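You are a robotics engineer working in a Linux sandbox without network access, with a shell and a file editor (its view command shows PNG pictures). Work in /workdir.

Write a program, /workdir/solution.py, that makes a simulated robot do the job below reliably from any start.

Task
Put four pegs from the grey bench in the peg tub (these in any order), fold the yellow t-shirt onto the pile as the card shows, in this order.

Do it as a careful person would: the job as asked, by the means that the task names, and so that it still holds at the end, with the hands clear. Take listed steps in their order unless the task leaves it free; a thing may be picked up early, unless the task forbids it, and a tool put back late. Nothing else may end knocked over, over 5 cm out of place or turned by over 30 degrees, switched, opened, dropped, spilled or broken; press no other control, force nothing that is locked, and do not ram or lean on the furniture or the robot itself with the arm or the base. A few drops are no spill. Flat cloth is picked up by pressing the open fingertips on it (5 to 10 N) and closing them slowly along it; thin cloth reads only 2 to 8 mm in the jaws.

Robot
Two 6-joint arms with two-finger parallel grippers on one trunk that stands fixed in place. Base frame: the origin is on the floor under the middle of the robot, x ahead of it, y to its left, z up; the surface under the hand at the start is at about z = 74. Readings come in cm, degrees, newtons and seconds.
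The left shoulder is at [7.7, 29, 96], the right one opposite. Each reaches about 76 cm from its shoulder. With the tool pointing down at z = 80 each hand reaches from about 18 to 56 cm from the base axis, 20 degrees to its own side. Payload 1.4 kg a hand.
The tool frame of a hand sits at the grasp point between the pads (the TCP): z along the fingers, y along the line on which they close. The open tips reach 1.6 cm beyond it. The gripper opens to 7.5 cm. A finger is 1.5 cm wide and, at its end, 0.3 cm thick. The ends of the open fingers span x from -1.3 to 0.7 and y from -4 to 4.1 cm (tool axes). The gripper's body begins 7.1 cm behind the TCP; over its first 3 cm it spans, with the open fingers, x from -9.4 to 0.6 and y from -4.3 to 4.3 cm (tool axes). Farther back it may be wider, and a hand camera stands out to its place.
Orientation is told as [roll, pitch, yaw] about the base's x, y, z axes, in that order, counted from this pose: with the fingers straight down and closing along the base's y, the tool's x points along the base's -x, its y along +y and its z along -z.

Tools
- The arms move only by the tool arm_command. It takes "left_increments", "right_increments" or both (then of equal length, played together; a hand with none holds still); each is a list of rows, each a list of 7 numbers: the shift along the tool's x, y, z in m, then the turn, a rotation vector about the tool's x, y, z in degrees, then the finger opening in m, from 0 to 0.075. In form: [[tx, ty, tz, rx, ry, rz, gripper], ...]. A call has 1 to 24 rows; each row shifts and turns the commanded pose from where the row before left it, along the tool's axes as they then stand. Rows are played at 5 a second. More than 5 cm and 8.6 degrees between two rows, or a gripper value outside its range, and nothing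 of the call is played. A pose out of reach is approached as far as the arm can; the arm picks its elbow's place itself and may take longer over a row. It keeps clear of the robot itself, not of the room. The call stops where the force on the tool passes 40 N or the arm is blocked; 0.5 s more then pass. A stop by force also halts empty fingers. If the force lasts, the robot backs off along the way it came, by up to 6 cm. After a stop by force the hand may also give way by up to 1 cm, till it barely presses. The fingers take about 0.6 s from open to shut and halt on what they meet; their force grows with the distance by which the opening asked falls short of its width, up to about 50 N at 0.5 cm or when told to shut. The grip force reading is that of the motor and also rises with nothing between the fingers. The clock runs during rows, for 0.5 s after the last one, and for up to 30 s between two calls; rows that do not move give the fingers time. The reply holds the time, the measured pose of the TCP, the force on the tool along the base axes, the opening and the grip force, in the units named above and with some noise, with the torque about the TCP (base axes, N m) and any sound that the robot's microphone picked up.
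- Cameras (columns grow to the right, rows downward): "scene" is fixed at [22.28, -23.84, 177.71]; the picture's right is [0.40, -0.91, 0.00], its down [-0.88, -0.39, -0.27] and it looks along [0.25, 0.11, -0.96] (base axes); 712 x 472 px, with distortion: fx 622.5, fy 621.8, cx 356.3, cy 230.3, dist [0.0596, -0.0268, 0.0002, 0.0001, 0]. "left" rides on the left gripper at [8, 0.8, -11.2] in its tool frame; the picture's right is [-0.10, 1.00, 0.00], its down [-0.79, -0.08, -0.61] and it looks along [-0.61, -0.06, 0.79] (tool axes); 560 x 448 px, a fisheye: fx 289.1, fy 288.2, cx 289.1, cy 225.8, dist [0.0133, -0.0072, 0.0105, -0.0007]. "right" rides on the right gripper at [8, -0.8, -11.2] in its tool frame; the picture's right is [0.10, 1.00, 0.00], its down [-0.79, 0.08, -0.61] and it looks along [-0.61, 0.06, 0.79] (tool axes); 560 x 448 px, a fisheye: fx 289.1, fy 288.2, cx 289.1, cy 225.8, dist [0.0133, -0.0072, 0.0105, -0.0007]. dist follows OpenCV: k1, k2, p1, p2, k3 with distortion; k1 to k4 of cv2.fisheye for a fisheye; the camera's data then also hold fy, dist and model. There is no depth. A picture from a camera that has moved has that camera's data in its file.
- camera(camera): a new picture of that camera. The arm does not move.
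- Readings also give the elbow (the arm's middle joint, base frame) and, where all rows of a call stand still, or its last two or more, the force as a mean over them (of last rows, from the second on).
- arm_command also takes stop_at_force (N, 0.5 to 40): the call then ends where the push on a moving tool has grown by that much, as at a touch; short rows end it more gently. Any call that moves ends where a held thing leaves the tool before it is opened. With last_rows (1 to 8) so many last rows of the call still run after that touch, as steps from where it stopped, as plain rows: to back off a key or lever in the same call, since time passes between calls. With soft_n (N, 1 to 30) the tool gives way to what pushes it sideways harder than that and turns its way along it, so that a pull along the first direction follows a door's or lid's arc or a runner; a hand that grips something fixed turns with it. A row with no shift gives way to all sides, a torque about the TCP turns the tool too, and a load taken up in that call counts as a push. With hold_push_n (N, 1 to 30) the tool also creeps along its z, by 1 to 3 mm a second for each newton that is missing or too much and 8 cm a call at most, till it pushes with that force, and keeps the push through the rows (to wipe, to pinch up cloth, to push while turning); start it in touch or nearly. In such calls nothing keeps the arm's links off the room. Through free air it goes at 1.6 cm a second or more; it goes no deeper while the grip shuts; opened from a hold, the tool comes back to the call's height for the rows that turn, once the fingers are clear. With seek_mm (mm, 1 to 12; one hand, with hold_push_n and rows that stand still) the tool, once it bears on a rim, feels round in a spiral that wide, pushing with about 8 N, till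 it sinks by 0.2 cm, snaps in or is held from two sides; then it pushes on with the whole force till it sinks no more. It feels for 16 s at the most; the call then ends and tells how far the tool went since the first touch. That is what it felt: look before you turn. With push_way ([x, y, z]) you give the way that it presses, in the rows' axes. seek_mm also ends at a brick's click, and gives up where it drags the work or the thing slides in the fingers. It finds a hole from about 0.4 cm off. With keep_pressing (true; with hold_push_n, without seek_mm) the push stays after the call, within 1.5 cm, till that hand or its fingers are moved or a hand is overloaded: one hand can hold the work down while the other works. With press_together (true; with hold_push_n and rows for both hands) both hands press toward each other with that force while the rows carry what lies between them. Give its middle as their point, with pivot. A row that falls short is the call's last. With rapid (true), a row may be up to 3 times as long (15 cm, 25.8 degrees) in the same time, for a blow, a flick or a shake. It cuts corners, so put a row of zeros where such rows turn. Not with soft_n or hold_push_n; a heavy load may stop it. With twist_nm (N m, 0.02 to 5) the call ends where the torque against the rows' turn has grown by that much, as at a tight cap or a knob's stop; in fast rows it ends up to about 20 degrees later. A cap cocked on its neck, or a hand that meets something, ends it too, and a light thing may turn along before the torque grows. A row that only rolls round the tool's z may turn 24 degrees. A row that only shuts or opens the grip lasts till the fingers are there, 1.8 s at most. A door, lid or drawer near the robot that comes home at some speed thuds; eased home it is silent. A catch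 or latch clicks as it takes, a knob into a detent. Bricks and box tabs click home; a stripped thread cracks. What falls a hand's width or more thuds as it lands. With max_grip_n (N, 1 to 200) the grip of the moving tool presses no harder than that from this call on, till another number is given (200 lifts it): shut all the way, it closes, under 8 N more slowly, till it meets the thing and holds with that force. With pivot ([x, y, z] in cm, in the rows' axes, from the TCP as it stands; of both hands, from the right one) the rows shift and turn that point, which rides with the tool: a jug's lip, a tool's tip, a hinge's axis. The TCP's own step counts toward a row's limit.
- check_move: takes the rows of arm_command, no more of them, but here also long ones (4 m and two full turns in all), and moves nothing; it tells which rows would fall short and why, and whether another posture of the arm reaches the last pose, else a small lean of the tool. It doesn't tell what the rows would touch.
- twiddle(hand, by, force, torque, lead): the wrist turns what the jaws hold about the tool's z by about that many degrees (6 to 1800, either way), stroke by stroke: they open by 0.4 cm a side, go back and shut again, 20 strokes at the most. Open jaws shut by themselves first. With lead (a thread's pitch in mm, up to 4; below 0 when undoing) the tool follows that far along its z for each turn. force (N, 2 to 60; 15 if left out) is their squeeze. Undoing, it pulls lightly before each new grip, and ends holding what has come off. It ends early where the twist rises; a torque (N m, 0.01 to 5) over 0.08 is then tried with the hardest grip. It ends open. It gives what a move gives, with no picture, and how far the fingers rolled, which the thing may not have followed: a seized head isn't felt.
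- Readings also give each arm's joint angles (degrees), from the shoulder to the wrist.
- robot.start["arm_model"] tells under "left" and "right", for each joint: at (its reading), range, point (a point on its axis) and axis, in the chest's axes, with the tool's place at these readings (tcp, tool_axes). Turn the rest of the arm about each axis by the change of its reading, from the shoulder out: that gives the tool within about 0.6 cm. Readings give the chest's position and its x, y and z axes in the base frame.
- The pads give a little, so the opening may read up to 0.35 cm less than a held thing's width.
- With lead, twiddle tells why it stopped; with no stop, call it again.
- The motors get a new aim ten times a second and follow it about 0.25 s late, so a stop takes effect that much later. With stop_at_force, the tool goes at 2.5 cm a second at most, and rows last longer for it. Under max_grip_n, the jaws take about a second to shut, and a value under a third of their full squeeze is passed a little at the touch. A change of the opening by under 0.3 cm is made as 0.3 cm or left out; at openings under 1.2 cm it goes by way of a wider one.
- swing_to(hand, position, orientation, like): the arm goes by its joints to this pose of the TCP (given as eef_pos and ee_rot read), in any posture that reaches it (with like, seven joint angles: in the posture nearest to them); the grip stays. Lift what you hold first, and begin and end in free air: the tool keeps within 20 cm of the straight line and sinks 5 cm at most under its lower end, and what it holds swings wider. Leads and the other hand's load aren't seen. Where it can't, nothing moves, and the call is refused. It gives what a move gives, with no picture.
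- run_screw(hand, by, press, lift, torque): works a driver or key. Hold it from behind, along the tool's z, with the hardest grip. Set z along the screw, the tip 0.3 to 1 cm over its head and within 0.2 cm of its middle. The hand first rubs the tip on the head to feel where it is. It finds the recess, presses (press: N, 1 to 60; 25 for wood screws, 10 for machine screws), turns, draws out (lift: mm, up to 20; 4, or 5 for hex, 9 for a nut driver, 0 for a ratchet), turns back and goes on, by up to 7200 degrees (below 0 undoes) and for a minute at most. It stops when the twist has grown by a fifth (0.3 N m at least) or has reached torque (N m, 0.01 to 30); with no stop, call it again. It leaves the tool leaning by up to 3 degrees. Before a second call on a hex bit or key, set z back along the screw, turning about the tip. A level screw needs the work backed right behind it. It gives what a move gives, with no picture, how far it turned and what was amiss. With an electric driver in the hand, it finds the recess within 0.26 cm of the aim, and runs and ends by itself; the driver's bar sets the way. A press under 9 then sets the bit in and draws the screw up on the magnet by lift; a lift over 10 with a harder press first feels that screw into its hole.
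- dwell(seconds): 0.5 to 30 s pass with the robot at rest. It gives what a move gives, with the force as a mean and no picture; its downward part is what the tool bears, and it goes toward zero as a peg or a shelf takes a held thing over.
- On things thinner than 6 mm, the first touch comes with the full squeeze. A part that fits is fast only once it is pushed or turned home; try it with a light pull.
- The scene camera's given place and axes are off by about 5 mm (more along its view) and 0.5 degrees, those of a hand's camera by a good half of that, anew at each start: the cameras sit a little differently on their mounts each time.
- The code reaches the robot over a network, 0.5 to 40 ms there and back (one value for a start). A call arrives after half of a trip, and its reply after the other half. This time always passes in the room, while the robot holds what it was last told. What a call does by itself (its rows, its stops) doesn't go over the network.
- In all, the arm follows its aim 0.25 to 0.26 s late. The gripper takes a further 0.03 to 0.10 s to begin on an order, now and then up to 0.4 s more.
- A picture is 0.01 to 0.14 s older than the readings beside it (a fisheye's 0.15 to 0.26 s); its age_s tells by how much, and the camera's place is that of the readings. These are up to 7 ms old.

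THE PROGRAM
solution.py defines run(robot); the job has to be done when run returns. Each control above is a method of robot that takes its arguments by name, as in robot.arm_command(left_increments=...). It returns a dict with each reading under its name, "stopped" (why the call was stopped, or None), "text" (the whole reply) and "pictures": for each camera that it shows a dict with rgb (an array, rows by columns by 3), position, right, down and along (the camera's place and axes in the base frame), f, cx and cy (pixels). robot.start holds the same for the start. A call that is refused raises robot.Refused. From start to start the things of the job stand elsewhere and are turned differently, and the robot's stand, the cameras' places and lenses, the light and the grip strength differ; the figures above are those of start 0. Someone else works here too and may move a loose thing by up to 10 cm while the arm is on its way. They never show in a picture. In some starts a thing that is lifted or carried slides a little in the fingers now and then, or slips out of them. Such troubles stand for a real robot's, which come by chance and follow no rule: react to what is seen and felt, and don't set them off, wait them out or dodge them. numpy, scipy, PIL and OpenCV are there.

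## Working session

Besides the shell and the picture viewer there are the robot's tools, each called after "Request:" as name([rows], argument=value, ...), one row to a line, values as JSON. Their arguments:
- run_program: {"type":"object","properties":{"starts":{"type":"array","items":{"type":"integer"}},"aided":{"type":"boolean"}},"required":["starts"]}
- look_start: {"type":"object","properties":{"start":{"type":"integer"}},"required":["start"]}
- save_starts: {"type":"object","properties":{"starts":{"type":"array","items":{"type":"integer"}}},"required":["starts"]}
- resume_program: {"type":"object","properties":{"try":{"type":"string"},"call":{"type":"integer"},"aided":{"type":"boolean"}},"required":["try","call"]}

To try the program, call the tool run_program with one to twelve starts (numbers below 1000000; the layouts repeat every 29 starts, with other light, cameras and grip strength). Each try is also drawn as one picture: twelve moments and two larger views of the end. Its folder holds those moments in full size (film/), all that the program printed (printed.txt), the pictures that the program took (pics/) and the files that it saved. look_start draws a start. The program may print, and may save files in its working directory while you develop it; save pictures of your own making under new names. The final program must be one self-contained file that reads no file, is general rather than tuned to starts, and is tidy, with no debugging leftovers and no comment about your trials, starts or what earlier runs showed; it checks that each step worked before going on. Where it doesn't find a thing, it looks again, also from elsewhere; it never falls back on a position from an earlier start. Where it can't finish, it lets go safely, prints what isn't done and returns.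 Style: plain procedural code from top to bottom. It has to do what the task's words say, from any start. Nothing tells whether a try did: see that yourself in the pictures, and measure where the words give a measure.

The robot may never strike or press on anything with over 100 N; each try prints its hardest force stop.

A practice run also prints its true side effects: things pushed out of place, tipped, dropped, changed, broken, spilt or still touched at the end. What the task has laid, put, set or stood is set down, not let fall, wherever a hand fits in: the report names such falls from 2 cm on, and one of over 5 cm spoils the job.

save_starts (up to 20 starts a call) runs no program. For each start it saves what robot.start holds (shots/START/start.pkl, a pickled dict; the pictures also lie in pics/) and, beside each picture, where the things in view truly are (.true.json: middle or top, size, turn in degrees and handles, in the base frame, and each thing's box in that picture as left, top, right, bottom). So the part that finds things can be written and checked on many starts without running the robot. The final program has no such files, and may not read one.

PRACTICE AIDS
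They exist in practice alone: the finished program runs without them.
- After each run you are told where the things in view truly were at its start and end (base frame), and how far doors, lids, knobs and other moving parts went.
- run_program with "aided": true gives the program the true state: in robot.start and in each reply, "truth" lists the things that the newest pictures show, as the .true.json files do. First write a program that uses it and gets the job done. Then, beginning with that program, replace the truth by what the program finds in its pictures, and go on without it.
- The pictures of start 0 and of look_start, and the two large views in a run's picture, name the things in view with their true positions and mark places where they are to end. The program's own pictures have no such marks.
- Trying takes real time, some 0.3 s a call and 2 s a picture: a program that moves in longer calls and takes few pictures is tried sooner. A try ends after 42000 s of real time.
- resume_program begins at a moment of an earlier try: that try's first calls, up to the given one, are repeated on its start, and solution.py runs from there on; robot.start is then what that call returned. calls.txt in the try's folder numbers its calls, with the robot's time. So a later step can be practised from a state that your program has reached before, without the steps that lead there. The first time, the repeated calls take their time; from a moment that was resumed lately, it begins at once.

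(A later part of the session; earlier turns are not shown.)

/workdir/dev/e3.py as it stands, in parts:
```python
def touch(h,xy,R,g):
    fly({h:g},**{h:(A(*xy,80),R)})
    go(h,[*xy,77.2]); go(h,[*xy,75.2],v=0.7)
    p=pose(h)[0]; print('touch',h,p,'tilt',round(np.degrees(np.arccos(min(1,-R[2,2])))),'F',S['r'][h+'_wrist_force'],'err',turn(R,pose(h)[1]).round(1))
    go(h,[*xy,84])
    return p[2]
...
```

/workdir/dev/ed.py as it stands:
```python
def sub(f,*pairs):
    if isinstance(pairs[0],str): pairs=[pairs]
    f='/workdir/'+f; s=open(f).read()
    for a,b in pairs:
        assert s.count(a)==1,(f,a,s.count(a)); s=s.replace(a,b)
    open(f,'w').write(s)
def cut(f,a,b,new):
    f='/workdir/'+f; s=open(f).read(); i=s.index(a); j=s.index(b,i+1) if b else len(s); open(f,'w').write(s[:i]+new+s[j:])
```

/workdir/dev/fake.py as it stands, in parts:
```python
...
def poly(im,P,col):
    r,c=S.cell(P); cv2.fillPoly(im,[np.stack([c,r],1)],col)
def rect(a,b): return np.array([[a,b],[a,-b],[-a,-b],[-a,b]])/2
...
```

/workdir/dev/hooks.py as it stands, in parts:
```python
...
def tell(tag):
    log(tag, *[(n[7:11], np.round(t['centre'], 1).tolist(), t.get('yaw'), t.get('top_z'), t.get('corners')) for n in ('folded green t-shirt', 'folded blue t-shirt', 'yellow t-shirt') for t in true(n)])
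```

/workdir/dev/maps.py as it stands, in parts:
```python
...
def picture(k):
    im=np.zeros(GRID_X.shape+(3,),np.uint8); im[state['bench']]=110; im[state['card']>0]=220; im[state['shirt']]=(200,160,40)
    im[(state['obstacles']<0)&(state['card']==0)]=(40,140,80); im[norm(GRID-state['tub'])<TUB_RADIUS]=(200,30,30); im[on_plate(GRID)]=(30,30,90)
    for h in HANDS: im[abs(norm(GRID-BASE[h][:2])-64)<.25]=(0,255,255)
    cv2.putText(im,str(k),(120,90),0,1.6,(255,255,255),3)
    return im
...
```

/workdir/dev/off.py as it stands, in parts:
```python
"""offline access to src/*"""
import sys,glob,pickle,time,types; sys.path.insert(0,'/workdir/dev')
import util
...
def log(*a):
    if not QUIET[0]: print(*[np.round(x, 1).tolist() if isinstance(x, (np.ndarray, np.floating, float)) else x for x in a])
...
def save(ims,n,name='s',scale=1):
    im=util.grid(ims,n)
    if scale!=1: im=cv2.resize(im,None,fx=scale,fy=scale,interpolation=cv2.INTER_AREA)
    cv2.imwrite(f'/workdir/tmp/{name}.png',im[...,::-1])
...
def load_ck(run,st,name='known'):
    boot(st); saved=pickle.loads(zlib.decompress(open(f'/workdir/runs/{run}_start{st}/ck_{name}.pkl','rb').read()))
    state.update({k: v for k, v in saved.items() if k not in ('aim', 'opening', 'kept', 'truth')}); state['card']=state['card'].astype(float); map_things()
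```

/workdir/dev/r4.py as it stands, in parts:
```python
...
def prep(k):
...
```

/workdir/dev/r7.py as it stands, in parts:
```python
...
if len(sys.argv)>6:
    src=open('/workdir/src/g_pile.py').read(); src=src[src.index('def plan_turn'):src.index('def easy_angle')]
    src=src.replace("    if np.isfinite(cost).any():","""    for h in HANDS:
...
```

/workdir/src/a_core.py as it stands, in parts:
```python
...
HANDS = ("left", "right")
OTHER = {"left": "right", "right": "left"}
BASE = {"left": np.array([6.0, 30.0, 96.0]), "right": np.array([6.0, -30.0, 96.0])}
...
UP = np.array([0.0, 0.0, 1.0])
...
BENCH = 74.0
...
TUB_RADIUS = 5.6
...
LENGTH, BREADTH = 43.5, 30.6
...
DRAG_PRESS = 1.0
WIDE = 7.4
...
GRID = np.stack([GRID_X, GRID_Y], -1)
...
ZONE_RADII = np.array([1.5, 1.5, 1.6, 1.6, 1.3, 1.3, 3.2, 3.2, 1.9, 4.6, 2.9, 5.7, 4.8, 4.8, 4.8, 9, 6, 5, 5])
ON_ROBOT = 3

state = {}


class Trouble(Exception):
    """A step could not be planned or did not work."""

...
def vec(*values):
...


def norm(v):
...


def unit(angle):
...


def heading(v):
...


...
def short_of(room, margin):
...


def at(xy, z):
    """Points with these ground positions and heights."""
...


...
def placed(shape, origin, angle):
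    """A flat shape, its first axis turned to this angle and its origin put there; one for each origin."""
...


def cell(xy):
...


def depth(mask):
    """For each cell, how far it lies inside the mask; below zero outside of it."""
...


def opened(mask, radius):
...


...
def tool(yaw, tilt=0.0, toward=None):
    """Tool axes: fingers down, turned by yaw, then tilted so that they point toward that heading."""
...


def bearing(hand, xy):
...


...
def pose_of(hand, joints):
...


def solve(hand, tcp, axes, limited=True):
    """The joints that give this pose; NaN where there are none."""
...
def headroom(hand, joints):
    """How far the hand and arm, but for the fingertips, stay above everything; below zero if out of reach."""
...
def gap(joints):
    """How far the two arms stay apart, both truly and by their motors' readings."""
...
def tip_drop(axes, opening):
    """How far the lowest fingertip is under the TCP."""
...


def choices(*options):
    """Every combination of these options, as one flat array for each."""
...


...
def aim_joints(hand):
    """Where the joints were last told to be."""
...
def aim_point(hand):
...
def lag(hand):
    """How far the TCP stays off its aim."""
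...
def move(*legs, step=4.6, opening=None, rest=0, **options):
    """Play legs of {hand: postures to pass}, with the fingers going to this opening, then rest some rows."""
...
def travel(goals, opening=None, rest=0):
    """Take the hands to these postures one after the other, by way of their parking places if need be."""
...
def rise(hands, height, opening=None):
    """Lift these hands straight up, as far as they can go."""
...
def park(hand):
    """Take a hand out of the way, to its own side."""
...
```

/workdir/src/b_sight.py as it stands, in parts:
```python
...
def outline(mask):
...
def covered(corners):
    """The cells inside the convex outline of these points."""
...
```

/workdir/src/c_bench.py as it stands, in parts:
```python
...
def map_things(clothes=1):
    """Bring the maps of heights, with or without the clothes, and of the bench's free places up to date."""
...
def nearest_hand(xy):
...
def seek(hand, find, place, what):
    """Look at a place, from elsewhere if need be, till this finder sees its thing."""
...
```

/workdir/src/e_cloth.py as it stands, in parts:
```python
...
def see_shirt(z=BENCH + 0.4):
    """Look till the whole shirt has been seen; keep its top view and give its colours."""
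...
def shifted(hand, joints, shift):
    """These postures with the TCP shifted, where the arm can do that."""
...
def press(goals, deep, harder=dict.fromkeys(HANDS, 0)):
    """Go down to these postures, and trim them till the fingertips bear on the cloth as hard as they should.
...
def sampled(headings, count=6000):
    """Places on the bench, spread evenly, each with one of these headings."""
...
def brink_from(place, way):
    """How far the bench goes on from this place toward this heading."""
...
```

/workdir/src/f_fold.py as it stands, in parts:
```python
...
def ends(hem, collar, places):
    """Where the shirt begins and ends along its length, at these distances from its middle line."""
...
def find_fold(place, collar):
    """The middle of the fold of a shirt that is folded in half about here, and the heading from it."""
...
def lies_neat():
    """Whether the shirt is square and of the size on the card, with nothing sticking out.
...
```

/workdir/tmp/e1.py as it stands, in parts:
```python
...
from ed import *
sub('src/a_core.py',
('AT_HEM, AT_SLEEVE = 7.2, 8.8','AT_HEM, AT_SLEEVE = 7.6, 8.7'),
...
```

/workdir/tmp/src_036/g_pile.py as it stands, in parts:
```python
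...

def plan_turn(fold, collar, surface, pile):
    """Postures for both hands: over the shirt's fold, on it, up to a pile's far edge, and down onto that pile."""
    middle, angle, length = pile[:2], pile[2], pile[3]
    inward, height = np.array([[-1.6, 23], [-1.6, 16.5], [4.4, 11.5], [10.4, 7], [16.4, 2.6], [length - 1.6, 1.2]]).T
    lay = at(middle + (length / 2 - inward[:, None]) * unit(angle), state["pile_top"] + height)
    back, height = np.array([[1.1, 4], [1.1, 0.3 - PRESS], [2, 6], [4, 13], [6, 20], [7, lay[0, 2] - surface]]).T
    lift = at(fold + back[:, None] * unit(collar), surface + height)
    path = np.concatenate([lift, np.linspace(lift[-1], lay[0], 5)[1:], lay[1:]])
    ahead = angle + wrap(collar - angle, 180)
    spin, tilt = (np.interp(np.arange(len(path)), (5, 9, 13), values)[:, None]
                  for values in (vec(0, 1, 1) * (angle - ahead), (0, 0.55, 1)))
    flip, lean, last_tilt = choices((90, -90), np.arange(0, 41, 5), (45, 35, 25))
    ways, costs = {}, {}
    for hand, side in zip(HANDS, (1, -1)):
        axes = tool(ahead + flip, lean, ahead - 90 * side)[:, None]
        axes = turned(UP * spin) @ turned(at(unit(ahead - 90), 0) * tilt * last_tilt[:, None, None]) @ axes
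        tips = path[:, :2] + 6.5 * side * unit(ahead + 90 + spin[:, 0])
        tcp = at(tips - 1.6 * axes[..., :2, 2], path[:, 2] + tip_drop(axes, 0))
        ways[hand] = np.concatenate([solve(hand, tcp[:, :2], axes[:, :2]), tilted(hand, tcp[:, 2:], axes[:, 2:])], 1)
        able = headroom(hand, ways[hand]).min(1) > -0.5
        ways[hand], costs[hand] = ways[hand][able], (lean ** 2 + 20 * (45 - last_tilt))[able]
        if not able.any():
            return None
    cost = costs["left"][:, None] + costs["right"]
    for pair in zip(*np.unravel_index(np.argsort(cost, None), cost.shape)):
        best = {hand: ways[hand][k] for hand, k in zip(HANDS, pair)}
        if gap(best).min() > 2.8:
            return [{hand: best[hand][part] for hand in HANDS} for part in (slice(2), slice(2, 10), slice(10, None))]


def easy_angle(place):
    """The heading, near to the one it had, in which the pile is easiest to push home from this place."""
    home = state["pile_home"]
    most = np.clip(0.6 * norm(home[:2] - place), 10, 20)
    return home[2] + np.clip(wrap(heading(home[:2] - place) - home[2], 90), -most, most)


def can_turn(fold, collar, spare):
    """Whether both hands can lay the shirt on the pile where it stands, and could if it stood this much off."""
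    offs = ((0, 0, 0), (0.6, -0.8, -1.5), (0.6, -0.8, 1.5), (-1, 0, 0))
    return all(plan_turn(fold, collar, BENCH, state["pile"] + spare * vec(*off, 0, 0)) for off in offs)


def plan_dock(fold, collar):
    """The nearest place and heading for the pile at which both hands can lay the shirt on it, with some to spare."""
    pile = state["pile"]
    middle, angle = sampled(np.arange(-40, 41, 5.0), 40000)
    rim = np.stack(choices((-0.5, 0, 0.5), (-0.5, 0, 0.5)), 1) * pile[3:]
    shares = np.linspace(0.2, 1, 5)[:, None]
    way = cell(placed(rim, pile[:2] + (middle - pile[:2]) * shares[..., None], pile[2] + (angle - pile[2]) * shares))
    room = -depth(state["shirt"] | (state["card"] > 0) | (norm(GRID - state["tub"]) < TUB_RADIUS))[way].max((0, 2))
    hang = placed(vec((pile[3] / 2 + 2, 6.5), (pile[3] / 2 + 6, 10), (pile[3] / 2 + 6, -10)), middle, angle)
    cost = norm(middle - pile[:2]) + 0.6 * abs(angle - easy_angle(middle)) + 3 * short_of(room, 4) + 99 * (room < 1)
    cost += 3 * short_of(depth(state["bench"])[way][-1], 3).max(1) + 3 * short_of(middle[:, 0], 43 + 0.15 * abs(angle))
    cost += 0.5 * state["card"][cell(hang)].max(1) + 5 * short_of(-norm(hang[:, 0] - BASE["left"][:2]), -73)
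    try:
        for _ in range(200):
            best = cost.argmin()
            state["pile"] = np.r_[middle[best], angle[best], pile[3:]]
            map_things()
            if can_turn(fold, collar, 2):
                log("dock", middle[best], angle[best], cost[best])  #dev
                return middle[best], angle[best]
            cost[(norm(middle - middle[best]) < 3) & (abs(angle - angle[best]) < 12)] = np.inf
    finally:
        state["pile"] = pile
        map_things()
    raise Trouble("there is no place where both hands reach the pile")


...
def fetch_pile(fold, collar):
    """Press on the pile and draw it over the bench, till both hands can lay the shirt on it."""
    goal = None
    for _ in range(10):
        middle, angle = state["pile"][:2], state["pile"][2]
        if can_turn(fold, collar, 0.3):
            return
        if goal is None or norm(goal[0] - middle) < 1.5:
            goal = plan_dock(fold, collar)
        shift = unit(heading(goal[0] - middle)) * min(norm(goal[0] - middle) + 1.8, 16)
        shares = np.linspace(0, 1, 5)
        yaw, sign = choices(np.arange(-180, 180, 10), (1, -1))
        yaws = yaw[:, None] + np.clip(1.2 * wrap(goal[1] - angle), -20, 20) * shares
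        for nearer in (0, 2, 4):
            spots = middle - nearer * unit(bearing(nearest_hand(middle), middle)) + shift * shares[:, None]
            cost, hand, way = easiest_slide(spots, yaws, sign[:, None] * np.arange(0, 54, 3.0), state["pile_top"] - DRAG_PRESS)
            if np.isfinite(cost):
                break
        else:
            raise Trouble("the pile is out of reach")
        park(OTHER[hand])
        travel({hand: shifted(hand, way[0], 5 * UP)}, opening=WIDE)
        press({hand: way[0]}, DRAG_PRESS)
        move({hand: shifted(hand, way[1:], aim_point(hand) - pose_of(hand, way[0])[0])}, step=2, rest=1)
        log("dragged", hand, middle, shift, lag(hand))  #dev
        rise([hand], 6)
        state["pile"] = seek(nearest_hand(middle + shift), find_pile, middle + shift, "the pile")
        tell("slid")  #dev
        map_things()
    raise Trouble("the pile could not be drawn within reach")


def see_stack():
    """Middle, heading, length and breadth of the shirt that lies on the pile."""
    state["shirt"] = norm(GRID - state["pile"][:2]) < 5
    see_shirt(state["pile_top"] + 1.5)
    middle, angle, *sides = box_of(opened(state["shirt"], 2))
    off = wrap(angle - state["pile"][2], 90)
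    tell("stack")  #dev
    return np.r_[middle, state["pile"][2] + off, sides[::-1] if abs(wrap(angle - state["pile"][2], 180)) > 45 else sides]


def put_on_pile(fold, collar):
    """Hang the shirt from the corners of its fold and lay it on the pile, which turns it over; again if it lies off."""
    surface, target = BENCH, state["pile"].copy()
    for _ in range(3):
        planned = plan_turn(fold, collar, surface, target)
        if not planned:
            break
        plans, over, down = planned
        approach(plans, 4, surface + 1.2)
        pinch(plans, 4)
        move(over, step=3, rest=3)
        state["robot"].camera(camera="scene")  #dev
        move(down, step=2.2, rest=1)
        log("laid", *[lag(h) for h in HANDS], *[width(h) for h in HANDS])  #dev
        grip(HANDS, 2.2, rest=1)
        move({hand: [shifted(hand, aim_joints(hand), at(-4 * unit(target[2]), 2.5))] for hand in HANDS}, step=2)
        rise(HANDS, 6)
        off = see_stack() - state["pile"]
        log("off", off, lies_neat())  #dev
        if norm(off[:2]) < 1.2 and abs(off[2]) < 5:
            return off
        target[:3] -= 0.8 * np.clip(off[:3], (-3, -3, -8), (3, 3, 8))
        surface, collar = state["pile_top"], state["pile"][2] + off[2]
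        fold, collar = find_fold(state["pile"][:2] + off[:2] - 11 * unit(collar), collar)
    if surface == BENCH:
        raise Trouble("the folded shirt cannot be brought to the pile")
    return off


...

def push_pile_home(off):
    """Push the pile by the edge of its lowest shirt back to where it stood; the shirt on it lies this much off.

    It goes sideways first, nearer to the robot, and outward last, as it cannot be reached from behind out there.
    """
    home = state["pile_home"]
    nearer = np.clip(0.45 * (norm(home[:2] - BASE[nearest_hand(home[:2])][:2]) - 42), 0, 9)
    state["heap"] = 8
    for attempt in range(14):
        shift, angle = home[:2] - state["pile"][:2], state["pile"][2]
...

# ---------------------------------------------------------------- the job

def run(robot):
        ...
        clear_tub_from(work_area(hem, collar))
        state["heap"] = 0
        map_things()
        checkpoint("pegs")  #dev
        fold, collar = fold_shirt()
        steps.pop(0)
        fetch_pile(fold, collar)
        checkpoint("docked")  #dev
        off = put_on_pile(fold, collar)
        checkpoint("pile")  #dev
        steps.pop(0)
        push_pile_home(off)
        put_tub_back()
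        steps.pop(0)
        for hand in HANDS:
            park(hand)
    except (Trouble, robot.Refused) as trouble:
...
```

```bash
cd /workdir && cat > tmp/e2.py <<'E'
import sys; sys.path.insert(0,'/workdir/dev')
from ed import *
f='src/g_pile.py'
cut(f,'def easy_angle','def can_turn','')
cut(f,'def plan_dock','def see_stack','''def slide_postures(hand, spots, yaws, leans, height):
    """Costs and postures of the open, level fingertips at these spots: for each row of yaws, with its best leans."""
    axes = tool(yaws[..., None], leans[:, None])
    ways = solve(hand, at(spots[:, None] - 1.6 * axes[..., :2, 2], height + tip_drop(axes, WIDE)), axes)
    cost = abs(leans[:, None]) + short_of(ways[..., 2], 35) + 0.05 * abs(ways[..., 5])
    able = np.isfinite(cost)
    able[able] = headroom(hand, ways[able]) > -0.5
    cost[~able] = np.inf
    return cost.min(2), np.take_along_axis(ways, cost.argmin(2)[..., None, None], 2)[:, :, 0]


def easiest_slide(*task):
    """The hand and the postures that take the fingertips through such spots most easily; None if there are none."""
    options = [(cost.mean(), hand, way) for hand in HANDS for cost, way in zip(*slide_postures(hand, *task))]
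    cost, hand, way = min(options, key=lambda option: option[0])
    return (hand, way) if np.isfinite(cost) else None


def pushed(piles, side, far, bend):
    """Where piles (middle and heading) get to when pushed this far toward a side, turning so many degrees a cm."""
    return piles + at(far[..., None] * unit(piles[..., 2] + side + far * bend / 2), far * bend)


def push_spots(piles, side, far, bend):
    """The places and headings of the fingers along such pushes, from a little before the touch."""
    stages = pushed(piles[..., None, :], side[..., None], far[..., None] * vec(0, 0, 1, 2, 3, 4) / 4, bend[..., None])
    back = np.where(side % 180, *state["pile"][[4, 3]])[..., None] / 2 + vec(4, 0, 0, 0, 0, 0)
    headings = stages[..., 2] + side[..., None]
    return stages[..., :2] - back[..., None] * unit(headings), headings


def unrest(piles):
    """What it is worth, in pushes, not to leave the pile at these places and headings."""
    off = piles - state["pile_home"][:3]
    return short_of(-norm(off[..., :2]), -1.5) + 0.12 * short_of(-abs(off[..., 2]), -8)


def pushes_from(piles):
    """About how many pushes it takes to bring the pile home from these places and headings."""
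    steps = (piles - PILE_PLACES[0, 0, 0] - UP * state["pile_home"][2]) / (2, 2, 6)
    return ndimage.map_coordinates(state["pushes"], np.moveaxis(steps, -1, 0), order=1, cval=20)


def map_pushes():
    """Work out that number for every place and heading, from the pushes that the hands can make."""
    map_things(clothes=0)
    spots = GRID[6::12, 6::12]
    able = [np.isfinite(slide_postures(hand, spots.reshape(-1, 2), vec((way + 180,), (way,)), PUSH_LEANS, BENCH)[0])
            for way in range(0, 360, 15) for hand in HANDS]
    able = np.packbits(np.reshape(able, (24, 4, *spots.shape[:2])), 1)[:, 0]
    map_things()
    piles = PILE_PLACES + UP * state["pile_home"][2]
    rim = cell(placed(PILE_RIM, piles[..., :2], piles[..., 2]))
    bench = covered(np.vstack([outline(state["bench"]), placed(PILE_RIM, state["pile_home"][:2], state["pile_home"][2])]))
    things = (state["card"] > 0) | (norm(GRID - state["tub"]) < TUB_RADIUS)
    risk = short_of(-depth(things)[rim], 2).max(-1) + 0.5 * short_of(depth(bench)[rim], 0).max(-1)
    pushes = []
    for push in np.stack(choices(range(0, 360, 90), (2.5, 6, 12), (-2, -1, 0, 1, 2)), 1)[..., None]:
        spots, headings = push_spots(piles, *push)
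        rows, columns = cell(spots)
        can = able[np.rint(headings / 15).astype(int) % 24, rows // 12, np.minimum(columns // 12, able.shape[2] - 1)]
        can = (np.bitwise_and.reduce(can, -1) > 0) & (risk < 4)
        pushes.append((can, pushed(piles[can], *push), 1 + 0.1 * abs(push[2])))
    least = np.minimum(unrest(piles), 20)
    for _ in range(12):
        state["pushes"] = ndimage.gaussian_filter(least + risk.clip(0, 4), 0.55)
        for can, goals, cost in pushes:
            least[can] = np.minimum(least[can], cost + pushes_from(goals))


def plan_dock(fold, collar):
    """A near place and heading for the pile at which both hands can lay the shirt on it, with some to spare."""
    pile = state["pile"]
    middle, angle = sampled(np.arange(-40, 41, 5.0), 40000)
    shares = np.linspace(0.2, 1, 5)[:, None]
    way = pile[:2] + (middle - pile[:2]) * shares[..., None], pile[2] + (angle - pile[2]) * shares
    way = cell(placed(PILE_RIM, *way))
    room = -depth(state["shirt"] | (state["card"] > 0) | (norm(GRID - state["tub"]) < TUB_RADIUS))[way].max((0, 2))
    hang = placed(vec((13, 6.5), (17, 10), (17, -10)), middle, angle)
    cost = norm(middle - pile[:2]) + 0.2 * abs(angle - pile[2]) + 5 * pushes_from(at(middle, angle))
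    cost += 3 * short_of(room, 3.5) + 99 * (room < 0.5)
    cost += 3 * short_of(depth(state["bench"])[way][-1], 2.5).max(1) + 3 * short_of(middle[:, 0], 43 + 0.15 * abs(angle))
    cost += 0.5 * state["card"][cell(hang)].max(1) + 5 * short_of(-norm(hang[:, 0] - BASE["left"][:2]), -73)
    try:
        for _ in range(200):
            best = cost.argmin()
            state["pile"] = np.r_[middle[best], angle[best], pile[3:]]
            map_things()
            if can_turn(fold, collar, 2):
                log("dock", middle[best], angle[best], cost[best], pushes_from(state["pile"][None, :3])[0])  #dev
                return state["pile"][:3]
            cost[(norm(middle - middle[best]) < 3) & (abs(angle - angle[best]) < 12)] = np.inf
    finally:
        state["pile"] = pile
        map_things()
    raise Trouble("there is no place where both hands reach the pile")


def drag_pile(shift, spin):
    """Press on the pile and draw it this far over the bench, turning it by this much; then look where it is."""
    middle, shares = state["pile"][:2], np.linspace(0, 1, 5)
    yaw, sign = choices(np.arange(-180, 180, 10), (1, -1))
    for nearer in (0, 2, 4):
        spots = middle - nearer * unit(bearing(nearest_hand(middle), middle)) + shift * shares[:, None]
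        slide = easiest_slide(spots, yaw[:, None] + spin * shares, sign[:, None] * np.arange(0, 54, 3.0),
                              state["pile_top"] - DRAG_PRESS)
        if slide:
            break
    else:
        raise Trouble("the pile is out of reach")
    hand, way = slide
    park(OTHER[hand])
    travel({hand: shifted(hand, way[0], 5 * UP)}, opening=WIDE)
    try:
        press({hand: way[0]}, DRAG_PRESS)
        move({hand: shifted(hand, way[1:], aim_point(hand) - pose_of(hand, way[0])[0])}, step=2, rest=1)
    except Trouble as trouble:
        log("trouble", trouble)  #dev
        shift = shift / 2
    log("dragged", hand, middle, shift, spin, lag(hand))  #dev
    rise([hand], 6)
    state["pile"] = seek(nearest_hand(middle + shift), find_pile, middle + shift, "the pile")
    tell("slid")  #dev
    map_things()


def fetch_pile(fold, collar):
    """Draw the pile to a place where both hands can lay the shirt on it, and from which it can be pushed home."""
    map_pushes()
    if can_turn(fold, collar, 0.3):
        return
    goal = plan_dock(fold, collar)
    for attempt in range(10):
        off = goal - state["pile"][:3]
        drag_pile(unit(heading(off)) * min(norm(off[:2]) + 1.8, 16), np.clip(1.2 * off[2], -20, 20))
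        pushes, planned = pushes_from(np.array([state["pile"][:3], goal]))
        if pushes < planned + 2 + attempt / 2 and can_turn(fold, collar, 0.3):
            return
        if norm((goal - state["pile"][:3]) * (1, 1, 0.3)) < 1.5:
            goal = plan_dock(fold, collar)
    raise Trouble("the pile could not be drawn within reach")


''')
cut(f,'def see_stack','def put_on_pile','''def see_stack():
    """The cells of the shirt that lies on the pile, but for its thin ends."""
    state["shirt"] = norm(GRID - state["pile"][:2]) < 5
    see_shirt(state["pile_top"] + 1.5)
    tell("stack")  #dev
    return opened(state["shirt"], 2)


''')
cut(f,'        off = see_stack() - state["pile"]','# ---------------------------------------------------------------- the job','''        middle, angle = state["pile"][:2], state["pile"][2]
        off = np.percentile((GRID[see_stack()] - middle) @ unit(angle + vec(0, 90)).T, (3, 97), axis=0).mean(0)
        surface, place = state["pile_top"], placed(off[None], middle, angle)[0]
        fold, collar = find_fold(place - 11 * unit(angle), angle)
        log("off", off, collar - angle, lies_neat())  #dev
        if norm(off) + 0.1 * abs(collar - angle) < 2.4:
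            return
        target[:3] -= 0.8 * np.clip(np.r_[place - middle, collar - angle], (-3, -3, -8), (3, 3, 8))
    if surface == BENCH:
        raise Trouble("the folded shirt cannot be brought to the pile")


def plan_push():
    """Hand, postures and last heading of the best push toward home, and where it takes the pile; None if none helps."""
    pile = state["pile"][:3]
    side, far, bend = choices(range(0, 360, 90), np.arange(2, 14.5), np.arange(-2, 2.1, 0.5))
    goals, (spots, headings) = pushed(pile, side, far, bend), push_spots(pile, side, far, bend)
    cost = 1 + 0.1 * abs(bend) + pushes_from(goals)
    for best in np.argsort(cost)[:(cost < min(unrest(pile), 19)).sum()]:
        slide = easiest_slide(spots[best], headings[best] + vec((180,), (0,)), PUSH_LEANS, BENCH)
        if slide:
            return *slide, headings[best, -1], goals[best]


def follow_pile(shape):
    """Find the pile by the shirt on it, whose cells have this shape in the pile's own axes."""
    map_things()
    stack = see_stack()
    turns = np.arange(-15, 15.5)
    angles = state["pile"][2] + turns
    middles = placed(-shape.mean(0)[None], GRID[stack].mean(0), angles)[:, 0]
    best = (0.06 * (turns / 15) ** 2 - stack[cell(placed(shape, middles, angles))].mean(1)).argmin()
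    state["pile"] = np.r_[middles[best], angles[best], state["pile"][3:]]
    log("pile now", state["pile"])  #dev


def push_pile_home():
    """Push the pile, with the shirt on it, by the edge of its lowest shirt back to where it stood."""
    shape = (GRID[opened(state["shirt"], 2)] - state["pile"][:2]) @ unit(state["pile"][2] + vec(0, 90)).T
    state["heap"], higher = 8, 0
    for _ in range(12):
        map_things(clothes=0)
        planned = plan_push()
        map_things()
        if not planned:
            break
        hand, way, ahead, goal = planned
        park(OTHER[hand])
        travel({hand: shifted(hand, way[0], 8 * UP)}, opening=WIDE)
        try:
            move({hand: shifted(hand, way[:1], higher * UP)}, step=2.5, rest=1)
            move({hand: shifted(hand, way[1:], UP * (higher + min(abs(lag(hand)[2]), 0.6)))}, step=2, rest=1)
            state["pile"] = np.r_[goal, state["pile"][3:]]
        except Trouble as trouble:
            log("trouble", trouble)  #dev
            higher = min(higher + 0.3, 0.6)
        log("pushed", hand, way[0], ahead, goal, lag(hand))  #dev
        move({hand: [shifted(hand, aim_joints(hand), at(-3.5 * unit(ahead), 1))]}, step=2)
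        rise([hand], 8)
        follow_pile(shape)
    if unrest(state["pile"][:3]) > 3:
        raise Trouble("the pile is not back in its place")


''')
sub(f,('''        off = put_on_pile(fold, collar)''','''        put_on_pile(fold, collar)'''),('push_pile_home(off)\n','push_pile_home()\n'))
sub('src/a_core.py','''ON_ROBOT = 3
''','''ON_ROBOT = 3

# Places and turns of the pile for which its way home is worked out, its rim, and how the hand may lean to push it.
PILE_PLACES = np.moveaxis(np.mgrid[-6:76:2, -88:8:2, -60:61:6], 0, -1).astype(float)
PILE_RIM = np.array(list(itertools.product((-11, 0, 11), (-9, 0, 9))), float)
PUSH_LEANS = np.stack([np.linspace(-22, -43, 8), np.linspace(46, 60, 8)])
''')
sub('dev/off.py',"state['card']=state['card'].astype(float); map_things()","state['card']=state['card'].astype(float); map_things()")
E
python3 tmp/e2.py; cat > dev/r5.py <<'E'
from r4 import *
np.set_printoptions(precision=1,suppress=True,linewidth=200)
OUT=[]
def nop(*a,**k): pass
for n in ('park','travel','move','press','rise','tell'): setattr(off,n,nop)
off.lag=lambda h:np.zeros(3)
def lg(*a):
    global last
    if a[0]=='dragged': last=state['pile']+np.r_[a[3]*.9+R.normal(0,.7,2),a[4]*.8+R.normal(0,2),0,0]; OUT.append('D'+a[1][0])
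    if a[0]=='pushed':
        d=norm(a[4][:2]-P0[:2]); OUT.append(f'P{a[1][0]}{a[3]:.0f}:{d:.0f}')
    if a[0]=='dock': OUT.append(f'dock{a[1].round()}{a[2]} V{a[4]:.1f}')
R=np.random.default_rng(1); off.log=lg; P0=np.zeros(5)
off.seek=lambda *a:last
def fp(shape):
    d=norm(state['pile'][:2]-P0[:2])
    state['pile']=state['pile']+np.r_[R.normal(0,.5+.04*d,2),R.normal(0,1.5+.2*d),0,0]; ss()
def ss():
    state['shirt']=covered(placed(rect(22,18),state['pile'][:2],state['pile'][2])); P0[:]=state['pile']
off.follow_pile=fp
for k in map(int,sys.argv[1:]):
    t=time.time(); OUT[:]=[k]
    try:
        hem,collar=prep(k)
        for h in HANDS: state['straightest'][h]=25+1.4*np.clip(state['offsets'][h][1:4].sum(),0,9)
        OUT+=[vec(*state['straightest'].values()).round(),'home',state['pile'][:3].round()]
        draw=np.clip(max(24.5-(hem+38.4*unit(collar))[0], LENGTH-4-brink_from(hem,collar)),0,9)
        fold=hem+(20-draw)*unit(collar); state['shirt']=covered(placed(rect(22,19)+(11,0),fold,collar))
        t1=time.time(); map_pushes(); OUT+=[f'{time.time()-t1:.0f}s']; off.map_pushes=nop
        fetch_pile(fold,collar); dock=state['pile'].copy()
        OUT+=[dock[:3].round(),"|"]
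        for rep in range(int(os.environ.get("R",5))):
            state['pile']=dock.copy(); ss(); n=len(OUT)
            try: push_pile_home(); OUT[n if rep else len(OUT):]=[len(OUT)-n,(state['pile']-state['pile_home'])[:3].round().astype(int)]
            except Trouble: OUT+=['FAIL',(state['pile']-state['pile_home'])[:3].round()]
    except Trouble as e: OUT+=[e,state['pile'][:3].round()]
    print(*OUT,round(time.time()-t),flush=True)
E
time python3 dev/r5.py 0 3 7
```

```text
0 [25. 25.] home [ 63. -70. -17.] 4s dock[ 45. -32.]15.0 V5.5 Dr Dr Dr [ 45. -31.  16.] | Pr286:13 Pr276:12 Pr268:12 Pr-14:11 4 [-1  0  3] 4 [ 2 -2  2] 4 [ 0 -2  9] 4 [ 1 -1  3] 4 [ 0  1 -5] 8
3 [29. 25.] home [ 46. -50. -22.] 4s dock[ 46. -32.]15.0 V3.6 Dr Dr [ 45. -30.   9.] | Pr275:8 Pr253:12 2 [-1  0  8] 2 [0 1 5] 2 [0 1 5] 2 [-2  0  2] 2 [ 0  0 11] 8
7 [27. 27.] home [ 33. -41.   0.] 4s there is no place where both hands reach the pile [ 33. -41.   0.] 21
real	0m37.742s
user	0m37.449s
sys	0m0.376s
```

```bash
cd /workdir && (python3 dev/r5.py 1 2 5 6 8 9 10 11 12 13 14 15 > tmp/a.txt & python3 dev/r5.py 17 18 19 20 21 22 23 24 25 26 28 > tmp/b.txt; wait; cat tmp/a.txt tmp/b.txt)
```

```text
1 [32. 27.] home [ 48. -72. -22.] 4s dock[ 46. -32.]15.0 V5.3 Dr Dr Dr [ 45. -31.  16.] | Pr279:14 Pr267:14 Pr258:13 3 [-1  0  9] 4 [-1 -3  6] 3 [2 0 7] 3 [0 0 1] 3 [-1  0 12] 8
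2 [38. 26.] home [ 49. -62. -11.] 4s dock[ 45. -33.]15.0 V4.2 Dr Dr [ 45. -34.  13.] | Pr276:14 Pr267:14 2 [-2  1  0] 2 [-2  2  9] 2 [-1 -1  6] 2 [-1  1  3] 2 [0 1 4] 7
5 [25. 28.] home [ 48. -60. -15.] 4s dock[ 46. -34.]20.0 V3.7 Dr Dr [ 46. -33.  10.] | Pr273:14 Pr259:12 2 [0 1 8] 2 [1 0 2] 2 [-1 -1 -1] 2 [ 1 -2 -7] 2 [-2  2  3] 7
6 [32. 33.] home [ 53. -43. -17.] 4s dock[ 48. -20.]5.0 V4.5 Dr [ 50. -30.  -0.] | Pr277:14 Pr-2:4 2 [ 0  0 13] 2 [ 2 -2 11] 2 [ 1  0 15] 1 [-2 -1 20] 2 [ 0  0 16] 8
8 [28. 28.] home [ 46. -53. -15.] 4s dock[ 45. -30.]5.0 V3.4 Dr Dr [ 44. -29.   6.] | Pr276:12 Pr263:14 2 [-1  0  7] 2 [-2  1  7] 2 [-1  0  3] 2 [ -1  -1 -11] 2 [ 1 -4  6] 7
9 [25. 32.] home [ 41. -59.  -4.] 3s dock[ 44. -22.]-5.0 V4.3 Dr Dr Dr [ 45. -22.  -4.] | Pl272:13 Pr261:13 Pr259:11 3 [ 2 -1 -8] 3 [0 0 2] 3 [-1  0 -1] 3 [ 1 -1 -5] 3 [-3  0  5] 11
10 [25. 26.] home [ 51. -56. -15.] 3s dock[ 42. -33.]5.0 V4.6 Dr Dr [ 41. -33.   6.] | Pr282:11 Pr271:11 Pr-8:6 3 [ 0 -2  4] 3 [ 0  0 -6] 3 [1 0 5] 3 [-1  0 -2] 3 [1 1 1] 7
11 [27. 30.] home [ 45. -48.  32.] 3s dock[ 42. -36.]15.0 V2.4 Dr [ 41. -35.  15.] | Pr298:13 1 [ 1  0 -5] 1 [ 3  0 -3] 1 [2 0 2] 1 [ 1 -1 -5] 1 [ 1 -1 -4] 5
12 [28. 25.] home [ 57. -57.  -3.] 3s dock[ 48. -34.]25.0 V3.6 Dr Dr [ 47. -33.  24.] | Pr294:13 Pr273:11 Pr2:3 3 [ 1 -1  7] 2 [-3  1 -2] 2 [-3 -1  8] 2 [-2  1  6] 2 [-2 -2 11] 6
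13 [27. 27.] home [ 50. -49.  27.] 3s dock[ 46. -36.]25.0 V2.2 Dr [ 45. -36.  24.] | Pr294:14 1 [ 1  1 -6] 1 [0 0 3] 1 [ 1 -1 -1] 1 [  1   2 -10] 1 [ 0  2 -8] 5
14 [33. 27.] home [ 43. -48.   7.] 3s dock[ 44. -30.]5.0 V3.3 Dr [ 43. -34.   7.] | Pr270:14 1 [ 0  1 -6] 1 [ 2  1 -2] 1 [ 0  1 -7] 1 [  2   1 -10] 1 [ 2  2 -7] 6
15 [25. 25.] home [ 64. -57.  16.] 3s dock[ 46. -34.]20.0 V4.5 Dr Dr [ 47. -34.  18.] | Pr281:14 Pr279:11 Pr15:12 3 [1 2 0] 3 [-1  0 12] 3 [ 1  1 -6] 3 [ 2  1 -6] 3 [-1  0  5] 6
17 [27. 26.] home [ 55. -59.  36.] 4s dock[ 48. -33.]25.0 V4.2 Dr Dr [ 46. -32.  26.] | Pr275:14 Pr305:14 2 [0 1 1] 2 [-1  0 -6] 2 [-1  2  2] 3 [ 1  0 -3] 2 [  0  -1 -13] 7
18 [25. 27.] home [ 51. -55.  -4.] 3s dock[ 47. -30.]15.0 V3.2 Dr Dr [ 47. -31.  15.] | Pr285:12 Pr271:12 2 [1 1 6] 2 [ 0 -1  7] 2 [ 0  0 -3] 2 [-1  1 -2] 2 [0 1 5] 7
19 [25. 25.] home [ 44. -64. -16.] 3s dock[ 46. -34.]20.0 V4.4 Dr Dr [ 46. -36.  15.] | Pr264:14 Pr252:13 2 [ 0  1 -5] 2 [ 1  1 -3] 2 [-1  2  1] 2 [1 0 5] 2 [2 0 0] 6
20 [29. 30.] home [ 53. -45.  19.] 4s dock[ 48. -34.]25.0 V1.9 Dr [ 48. -33.  26.] | Pr290:12 1 [ 0  0 -1] 1 [ 1 -1  4] 1 [ 2 -1 -8] 1 [ 1  3 -2] 1 [-1  1 -2] 6
21 [25. 28.] home [ 41. -76. -29.] 4s dock[ 43. -30.]0.0 V5.8 Dr Dr Dr [ 42. -33.  -2.] | Pr268:14 Pr270:14 Pr249:14 3 [-1 -1  7] 4 [0 0 7] 4 [-3  0  7] 4 [1 0 0] 4 [ 2 -2 -1] 8
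22 [25. 25.] home [ 41. -67.  34.] 4s dock[ 44. -32.]10.0 V6.2 Dr Dr [ 44. -38.  14.] | Pr256:14 Pr284:13 FAIL [  4.   0. -25.] Pr256:14 Pr281:13 FAIL [  4.  -0. -24.] Pr256:14 Pr270:13 FAIL [ -1.   1. -35.] 2 [  3   0 -19] 2 [  1  -1 -16] 7
23 [25. 28.] home [ 39. -56.   7.] 3s dock[ 42. -27.]0.0 V4.3 Dr Dr [ 43. -28.  -3.] | Pr253:14 Pr276:14 2 [0 0 0] 4 [-1  0  1] 2 [ 0  0 -6] 2 [ 0 -1 -2] 2 [ -1   2 -10] 8
24 [30. 26.] home [ 55. -51. -25.] 3s dock[ 47. -34.]25.0 V4.8 Dr Dr [ 47. -34.   2.] | Pr265:14 Pr266:3 Pr268:2 Pr-19:8 4 [-1 -2  3] 2 [2 2 3] 3 [0 0 3] 3 [0 0 9] 2 [-1  1  2] 7
25 [28. 27.] home [ 47. -50.  22.] 3s dock[ 43. -26.]-5.0 V3.4 Dr Dr [ 43. -26.  -6.] | Pr282:12 Pr291:12 2 [1 0 1] 2 [ 0  2 -7] 2 [-1  0 -2] 2 [ 0  1 -1] 2 [ 1 -1  9] 9
26 [31. 27.] home [ 52. -58.  -8.] 3s dock[ 47. -31.]15.0 V3.8 Dr Dr [ 48. -30.  13.] | Pr276:14 Pr267:14 2 [ 0 -1  7] 3 [-3  0  3] 2 [ 0  1 12] 2 [-1  0  3] 2 [-1  1 -1] 6
28 [25. 30.] home [ 47. -30.  -4.] 3s [ 47. -30.  -4.] | 0 [0 0 0] 0 [0 0 0] 0 [0 0 0] 0 [0 0 0] 0 [0 0 0] 5
```

```bash
cd /workdir && cat > tmp/e3.py <<'E'
import sys; sys.path.insert(0,'/workdir/dev')
from ed import *
f='src/g_pile.py'
sub(f,('''    """The places and headings of the fingers along such pushes, from a little before the touch."""''','''    """The fingers' places and headings along such pushes, from before the touch; off the middle as the pile turns."""'''),
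('''    return stages[..., :2] - back[..., None] * unit(headings), headings''','''    return stages[..., :2] - back[..., None] * unit(headings) - bend[..., None, None] * unit(headings + 90), headings'''),
('(2.5, 6, 12), (-2, -1, 0, 1, 2))','(2.5, 6, 12), range(-3, 4))'),
('1 + 0.1 * abs(push[2])','1 + 0.06 * push[2] ** 2'),
('np.arange(-2, 2.1, 0.5))','np.arange(-3, 3.1, 0.5))'),
('cost = 1 + 0.1 * abs(bend) +','cost = 1 + 0.06 * bend ** 2 +'))
E
python3 tmp/e3.py; python3 dev/r5.py 22 24 > tmp/a.txt & cat > dev/r6.py <<'E'
from r4 import *
np.set_printoptions(precision=1,suppress=True,linewidth=200)
hem,collar=prep(7); print(state['offsets'])
draw=np.clip(max(24.5-(hem+38.4*unit(collar))[0], LENGTH-4-brink_from(hem,collar)),0,9)
fold=hem+(20-draw)*unit(collar); state['shirt']=covered(placed(rect(22,19)+(11,0),fold,collar)); print(hem,collar,fold)
p=state['pile'].copy()
for s in (18,25,27):
  state['straightest']=dict(left=s,right=s)
  for a in (-20,-10,0):
    print(s,a)
    for x in (48,46,44,42,40):
        o=''
        for y in range(-16,-36,-2):
            state['pile']=np.r_[x,y,a,p[3:]]; map_things(); o+='#' if can_turn(fold,collar,2) else '+' if can_turn(fold,collar,.3) else '.'
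        print(x,o)
E
cd /workdir; timeout 500 python3 dev/r6.py | paste - - - - - - ; wait; cat tmp/a.txt
```

```text
{'left': array([-0.9, -0.1,  0.9,  0.3, -2. , -0. ]), 'right': array([ 0.4,  1.5, -0.8,  1. ,  0.9, -0.4])}	[58.8 17.2] 157.5 [41.4 24.4]	18 -20	48 ####+.....	46 #####+....	44 ###++++...
42 ++....+...	40 ..........	18 -10	48 ..........	46 +++.......	44 ++........
42 +.........	40 ..........	18 0	48 ..........	46 ..........	44 ..........
42 ..........	40 ..........	25 -20	48 ####+.....	46 #####+....	44 ###++++...
42 ++....+...	40 ..........	25 -10	48 ..........	46 +++.......	44 ++........
42 +.........	40 ..........	25 0	48 ..........	46 ..........	44 ..........
42 ..........	40 ..........	27 -20	48 ####+.....	46 #####+....	44 ###++++...
42 ++....+...	40 ..........	27 -10	48 ..........	46 +++.......	44 ++........
42 +.........	40 ..........	27 0	48 ..........	46 ..........	44 ..........
42 ..........	40 ..........				
22 [25. 25.] home [ 41. -67.  34.] 5s dock[ 44. -32.]10.0 V5.6 Dr Dr [ 43. -37.  11.] | Pr253:14 Pr261:6 Pr295:11 3 [  0   0 -10] 3 [ 1  1 -8] 3 [  2   1 -13] 3 [  2  -3 -17] 3 [  1   0 -11] 9
24 [30. 26.] home [ 55. -51. -25.] 5s dock[ 45. -32.]15.0 V4.9 Dr Dr [ 45. -32.   8.] | Pr271:14 Pr-9:9 2 [ 1  3 12] 3 [ 1  1 14] 3 [ 0 -1 11] 3 [ 1  1 13] 3 [-1  1 18] 10
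```

```bash
cd /workdir && sed -i 's/for _ in range(200):/for _ in range(600):/' src/g_pile.py && python3 dev/r5.py 7 & cd /workdir; cat > dev/r6.py <<'E'
from r4 import *
np.set_printoptions(precision=1,suppress=True,linewidth=200)
hem,collar=prep(7)
draw=np.clip(max(24.5-(hem+38.4*unit(collar))[0], LENGTH-4-brink_from(hem,collar)),0,9)
fold=hem+(20-draw)*unit(collar); state['shirt']=covered(placed(rect(22,19)+(11,0),fold,collar))
map_pushes()
for a in (-20,-10,0):
    for x in (48,46,44,42,38,34): print(a,x,pushes_from(np.array([[x,y,a] for y in range(-16,-46,-3)],float)))
im=picture(7)
poly(im,placed(rect(22,18),vec(46,-20),-20),(255,0,255)); save([im[30:450,60:]],1)
E
python3 dev/r6.py; wait
```

```text
-20 48 [23.8 22.9 22.5 21.5 20.2 18.  14.2 13.9 14.3 15. ]
-20 46 [21.4 16.3 15.2 14.3 12.7 11.7  9.7  9.9 11.  11.8]
-20 44 [12.4 10.7  9.5  9.1  8.1  7.7  6.8  7.4  8.4  9. ]
-20 42 [6.  5.6 6.  6.2 5.7 5.5 5.4 5.9 6.6 7.3]
-20 38 [3.3 3.3 3.3 3.2 2.8 3.1 3.7 4.1 4.5 4.9]
-20 34 [3.3 3.4 3.3 3.  2.1 2.4 2.2 2.3 1.8 2.4]
-10 48 [23.3 22.1 19.8 17.3 15.1 13.5 12.4 12.9 13.6 14.1]
-10 46 [18.3 13.  11.2 10.4  9.1  9.   8.8  9.3 10.1 11.3]
-10 44 [9.4 8.1 7.  6.8 6.2 6.3 6.6 7.3 7.9 8.8]
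-10 42 [5.7 5.4 5.2 5.3 5.2 5.3 5.8 6.3 6.6 7. ]
-10 38 [3.3 3.4 3.5 3.5 3.4 3.7 4.1 4.3 4.1 4.5]
-10 34 [3.  3.2 3.  2.7 1.8 2.1 1.9 1.8 0.8 1.5]
0 48 [22.6 20.  15.6 14.5 13.1 12.2 12.3 11.9 13.2 13.8]
0 46 [14.7 12.4 10.1  9.3  8.6  8.4  8.5  8.6  9.8 11.6]
0 44 [8.8 7.9 6.9 6.8 6.7 6.8 7.  7.  7.3 8.9]
0 42 [5.9 5.4 5.2 5.5 5.7 5.8 6.1 6.2 6.1 6.8]
0 38 [3.5 3.6 3.8 4.1 4.1 4.3 4.5 4.4 3.8 4.2]
0 34 [2.9 3.1 2.9 2.6 1.8 2.1 1.8 1.6 0.5 1. ]
7 [27. 27.] home [ 33. -41.   0.] 5s dock[ 44. -18.]-40.0 V21.0 Dr Dr [ 44. -17. -30.] | FAIL [ 11.  24. -30.] FAIL [ 11.  24. -30.] FAIL [ 11.  24. -30.] FAIL [ 11.  24. -30.] FAIL [ 11.  24. -30.] 36
```

View /workdir/tmp/s.png

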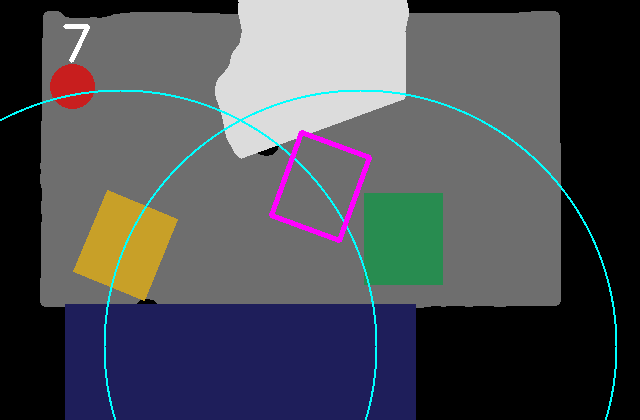

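```bash
cd /workdir && cat > dev/r6.py <<'E'
from r4 import *
np.set_printoptions(precision=1,suppress=True,linewidth=200)
hem,collar=prep(7)
draw=np.clip(max(24.5-(hem+38.4*unit(collar))[0], LENGTH-4-brink_from(hem,collar)),0,9)
fold=hem+(20-draw)*unit(collar); state['shirt']=covered(placed(rect(22,19)+(11,0),fold,collar))
src=open('/workdir/src/g_pile.py').read(); src=src[src.index('def plan_turn'):src.index('def can_turn')]
p=state['pile'].copy()
for name,s in (('tilt',src.replace('(45, 35, 25)','(45, 35, 25, 15, 5)')),('lean',src.replace('np.arange(0, 41, 5)','np.arange(0, 56, 5)'))):
  exec(s,off.__dict__)
  for a in (-20,-10,0):
    print(name,a)
    for x in (46,44,42,40,38):
        o=''
        for y in range(-16,-36,-2):
            state['pile']=np.r_[x,y,a,p[3:]]; map_things(); o+='#' if can_turn(fold,collar,2) else '+' if can_turn(fold,collar,.3) else '.'
        print(x,o)
# reason
s=src.replace('''        if not able.any():
''','''        print(hand, able.sum(), np.where(np.isnan(W0[:,:,0]),-99,H0).max(0).round(1))
        if not able.any():
''').replace('        able = headroom','        W0=ways[hand]; H0=headroom(hand,W0)\n        able = headroom').replace("        if gap(best).min() > 2.8:","        G.append(gap(best).round(1))\n        if gap(best).min() > 2.8:")
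exec(s,off.__dict__)
for q in ((42,-26,-10),(40,-28,-10),(42,-30,0)):
    off.G=[]; state['pile']=np.r_[q,p[3:]]; map_things(); print(q,bool(off.plan_turn(fold,collar,BENCH,state['pile'])), max(off.G,key=min) if off.G else None)
E
python3 dev/r6.py > tmp/a.txt; head -36 tmp/a.txt | paste - - - - - - ; tail -n +37 tmp/a.txt
```

```text
tilt -20	46 #####+....	44 #####++...	42 #####++...	40 #####++...	38 #####+....
tilt -10	46 +++.......	44 ++........	42 +.........	40 ..........	38 ..........
tilt 0	46 ..........	44 ..........	42 ..........	40 ..........	38 ..........
lean -20	46 #####+....	44 ###+#++...	42 ++..+++...	40 ..........	38 ..........
lean -10	46 ####++....	44 #####+....	42 +###+.....	40 .++++.....	38 ..........
lean 0	46 ##+.......	44 #++.......	42 #+........	40 #.........	38 +.........
left 5 [ 6.9  2.6  8.9 15.9 22.8 29.2 29.3 29.3 28.5 23.1 17.1 13.2  8.9  4.2  4.9]
right 6 [ 7.1  2.7  9.1 16.1 22.9 22.3 29.  29.2 25.6 25.4 18.7 13.5  8.9  4.2  4.5]
(42, -26, -10) False [2.7 2.7 2.7 2.7 2.7 2.4 2.5 2.5 4.5 7.9 7.2 5.3 2.8 2.5 2.4]
left 5 [ 6.9  2.6  8.9 15.9 22.8 29.2 29.4 29.4 28.5 23.3 17.2 13.2  8.9  4.2  4.5]
right 3 [ 7.1  2.7  9.1 16.1 22.9 22.3 29.2 29.3 25.6 25.4 18.7 13.5  8.9  4.2  2.4]
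(40, -28, -10) False [1.7 1.7 1.7 1.7 1.7 2.2 1.4 1.3 3.5 7.  6.3 4.5 2.  1.7 1.7]
left 2 [ 6.9  2.6  8.9 15.9 22.8 29.2 29.4 29.4 28.7 23.5 17.3 13.1  8.8  4.2  4.9]
right 0 [ 7.1  2.7  9.1 16.1 22.9 22.3 29.  29.2 25.6 25.2 18.7 13.5  8.9  4.2  4.9]
(42, -30, 0) False None
```

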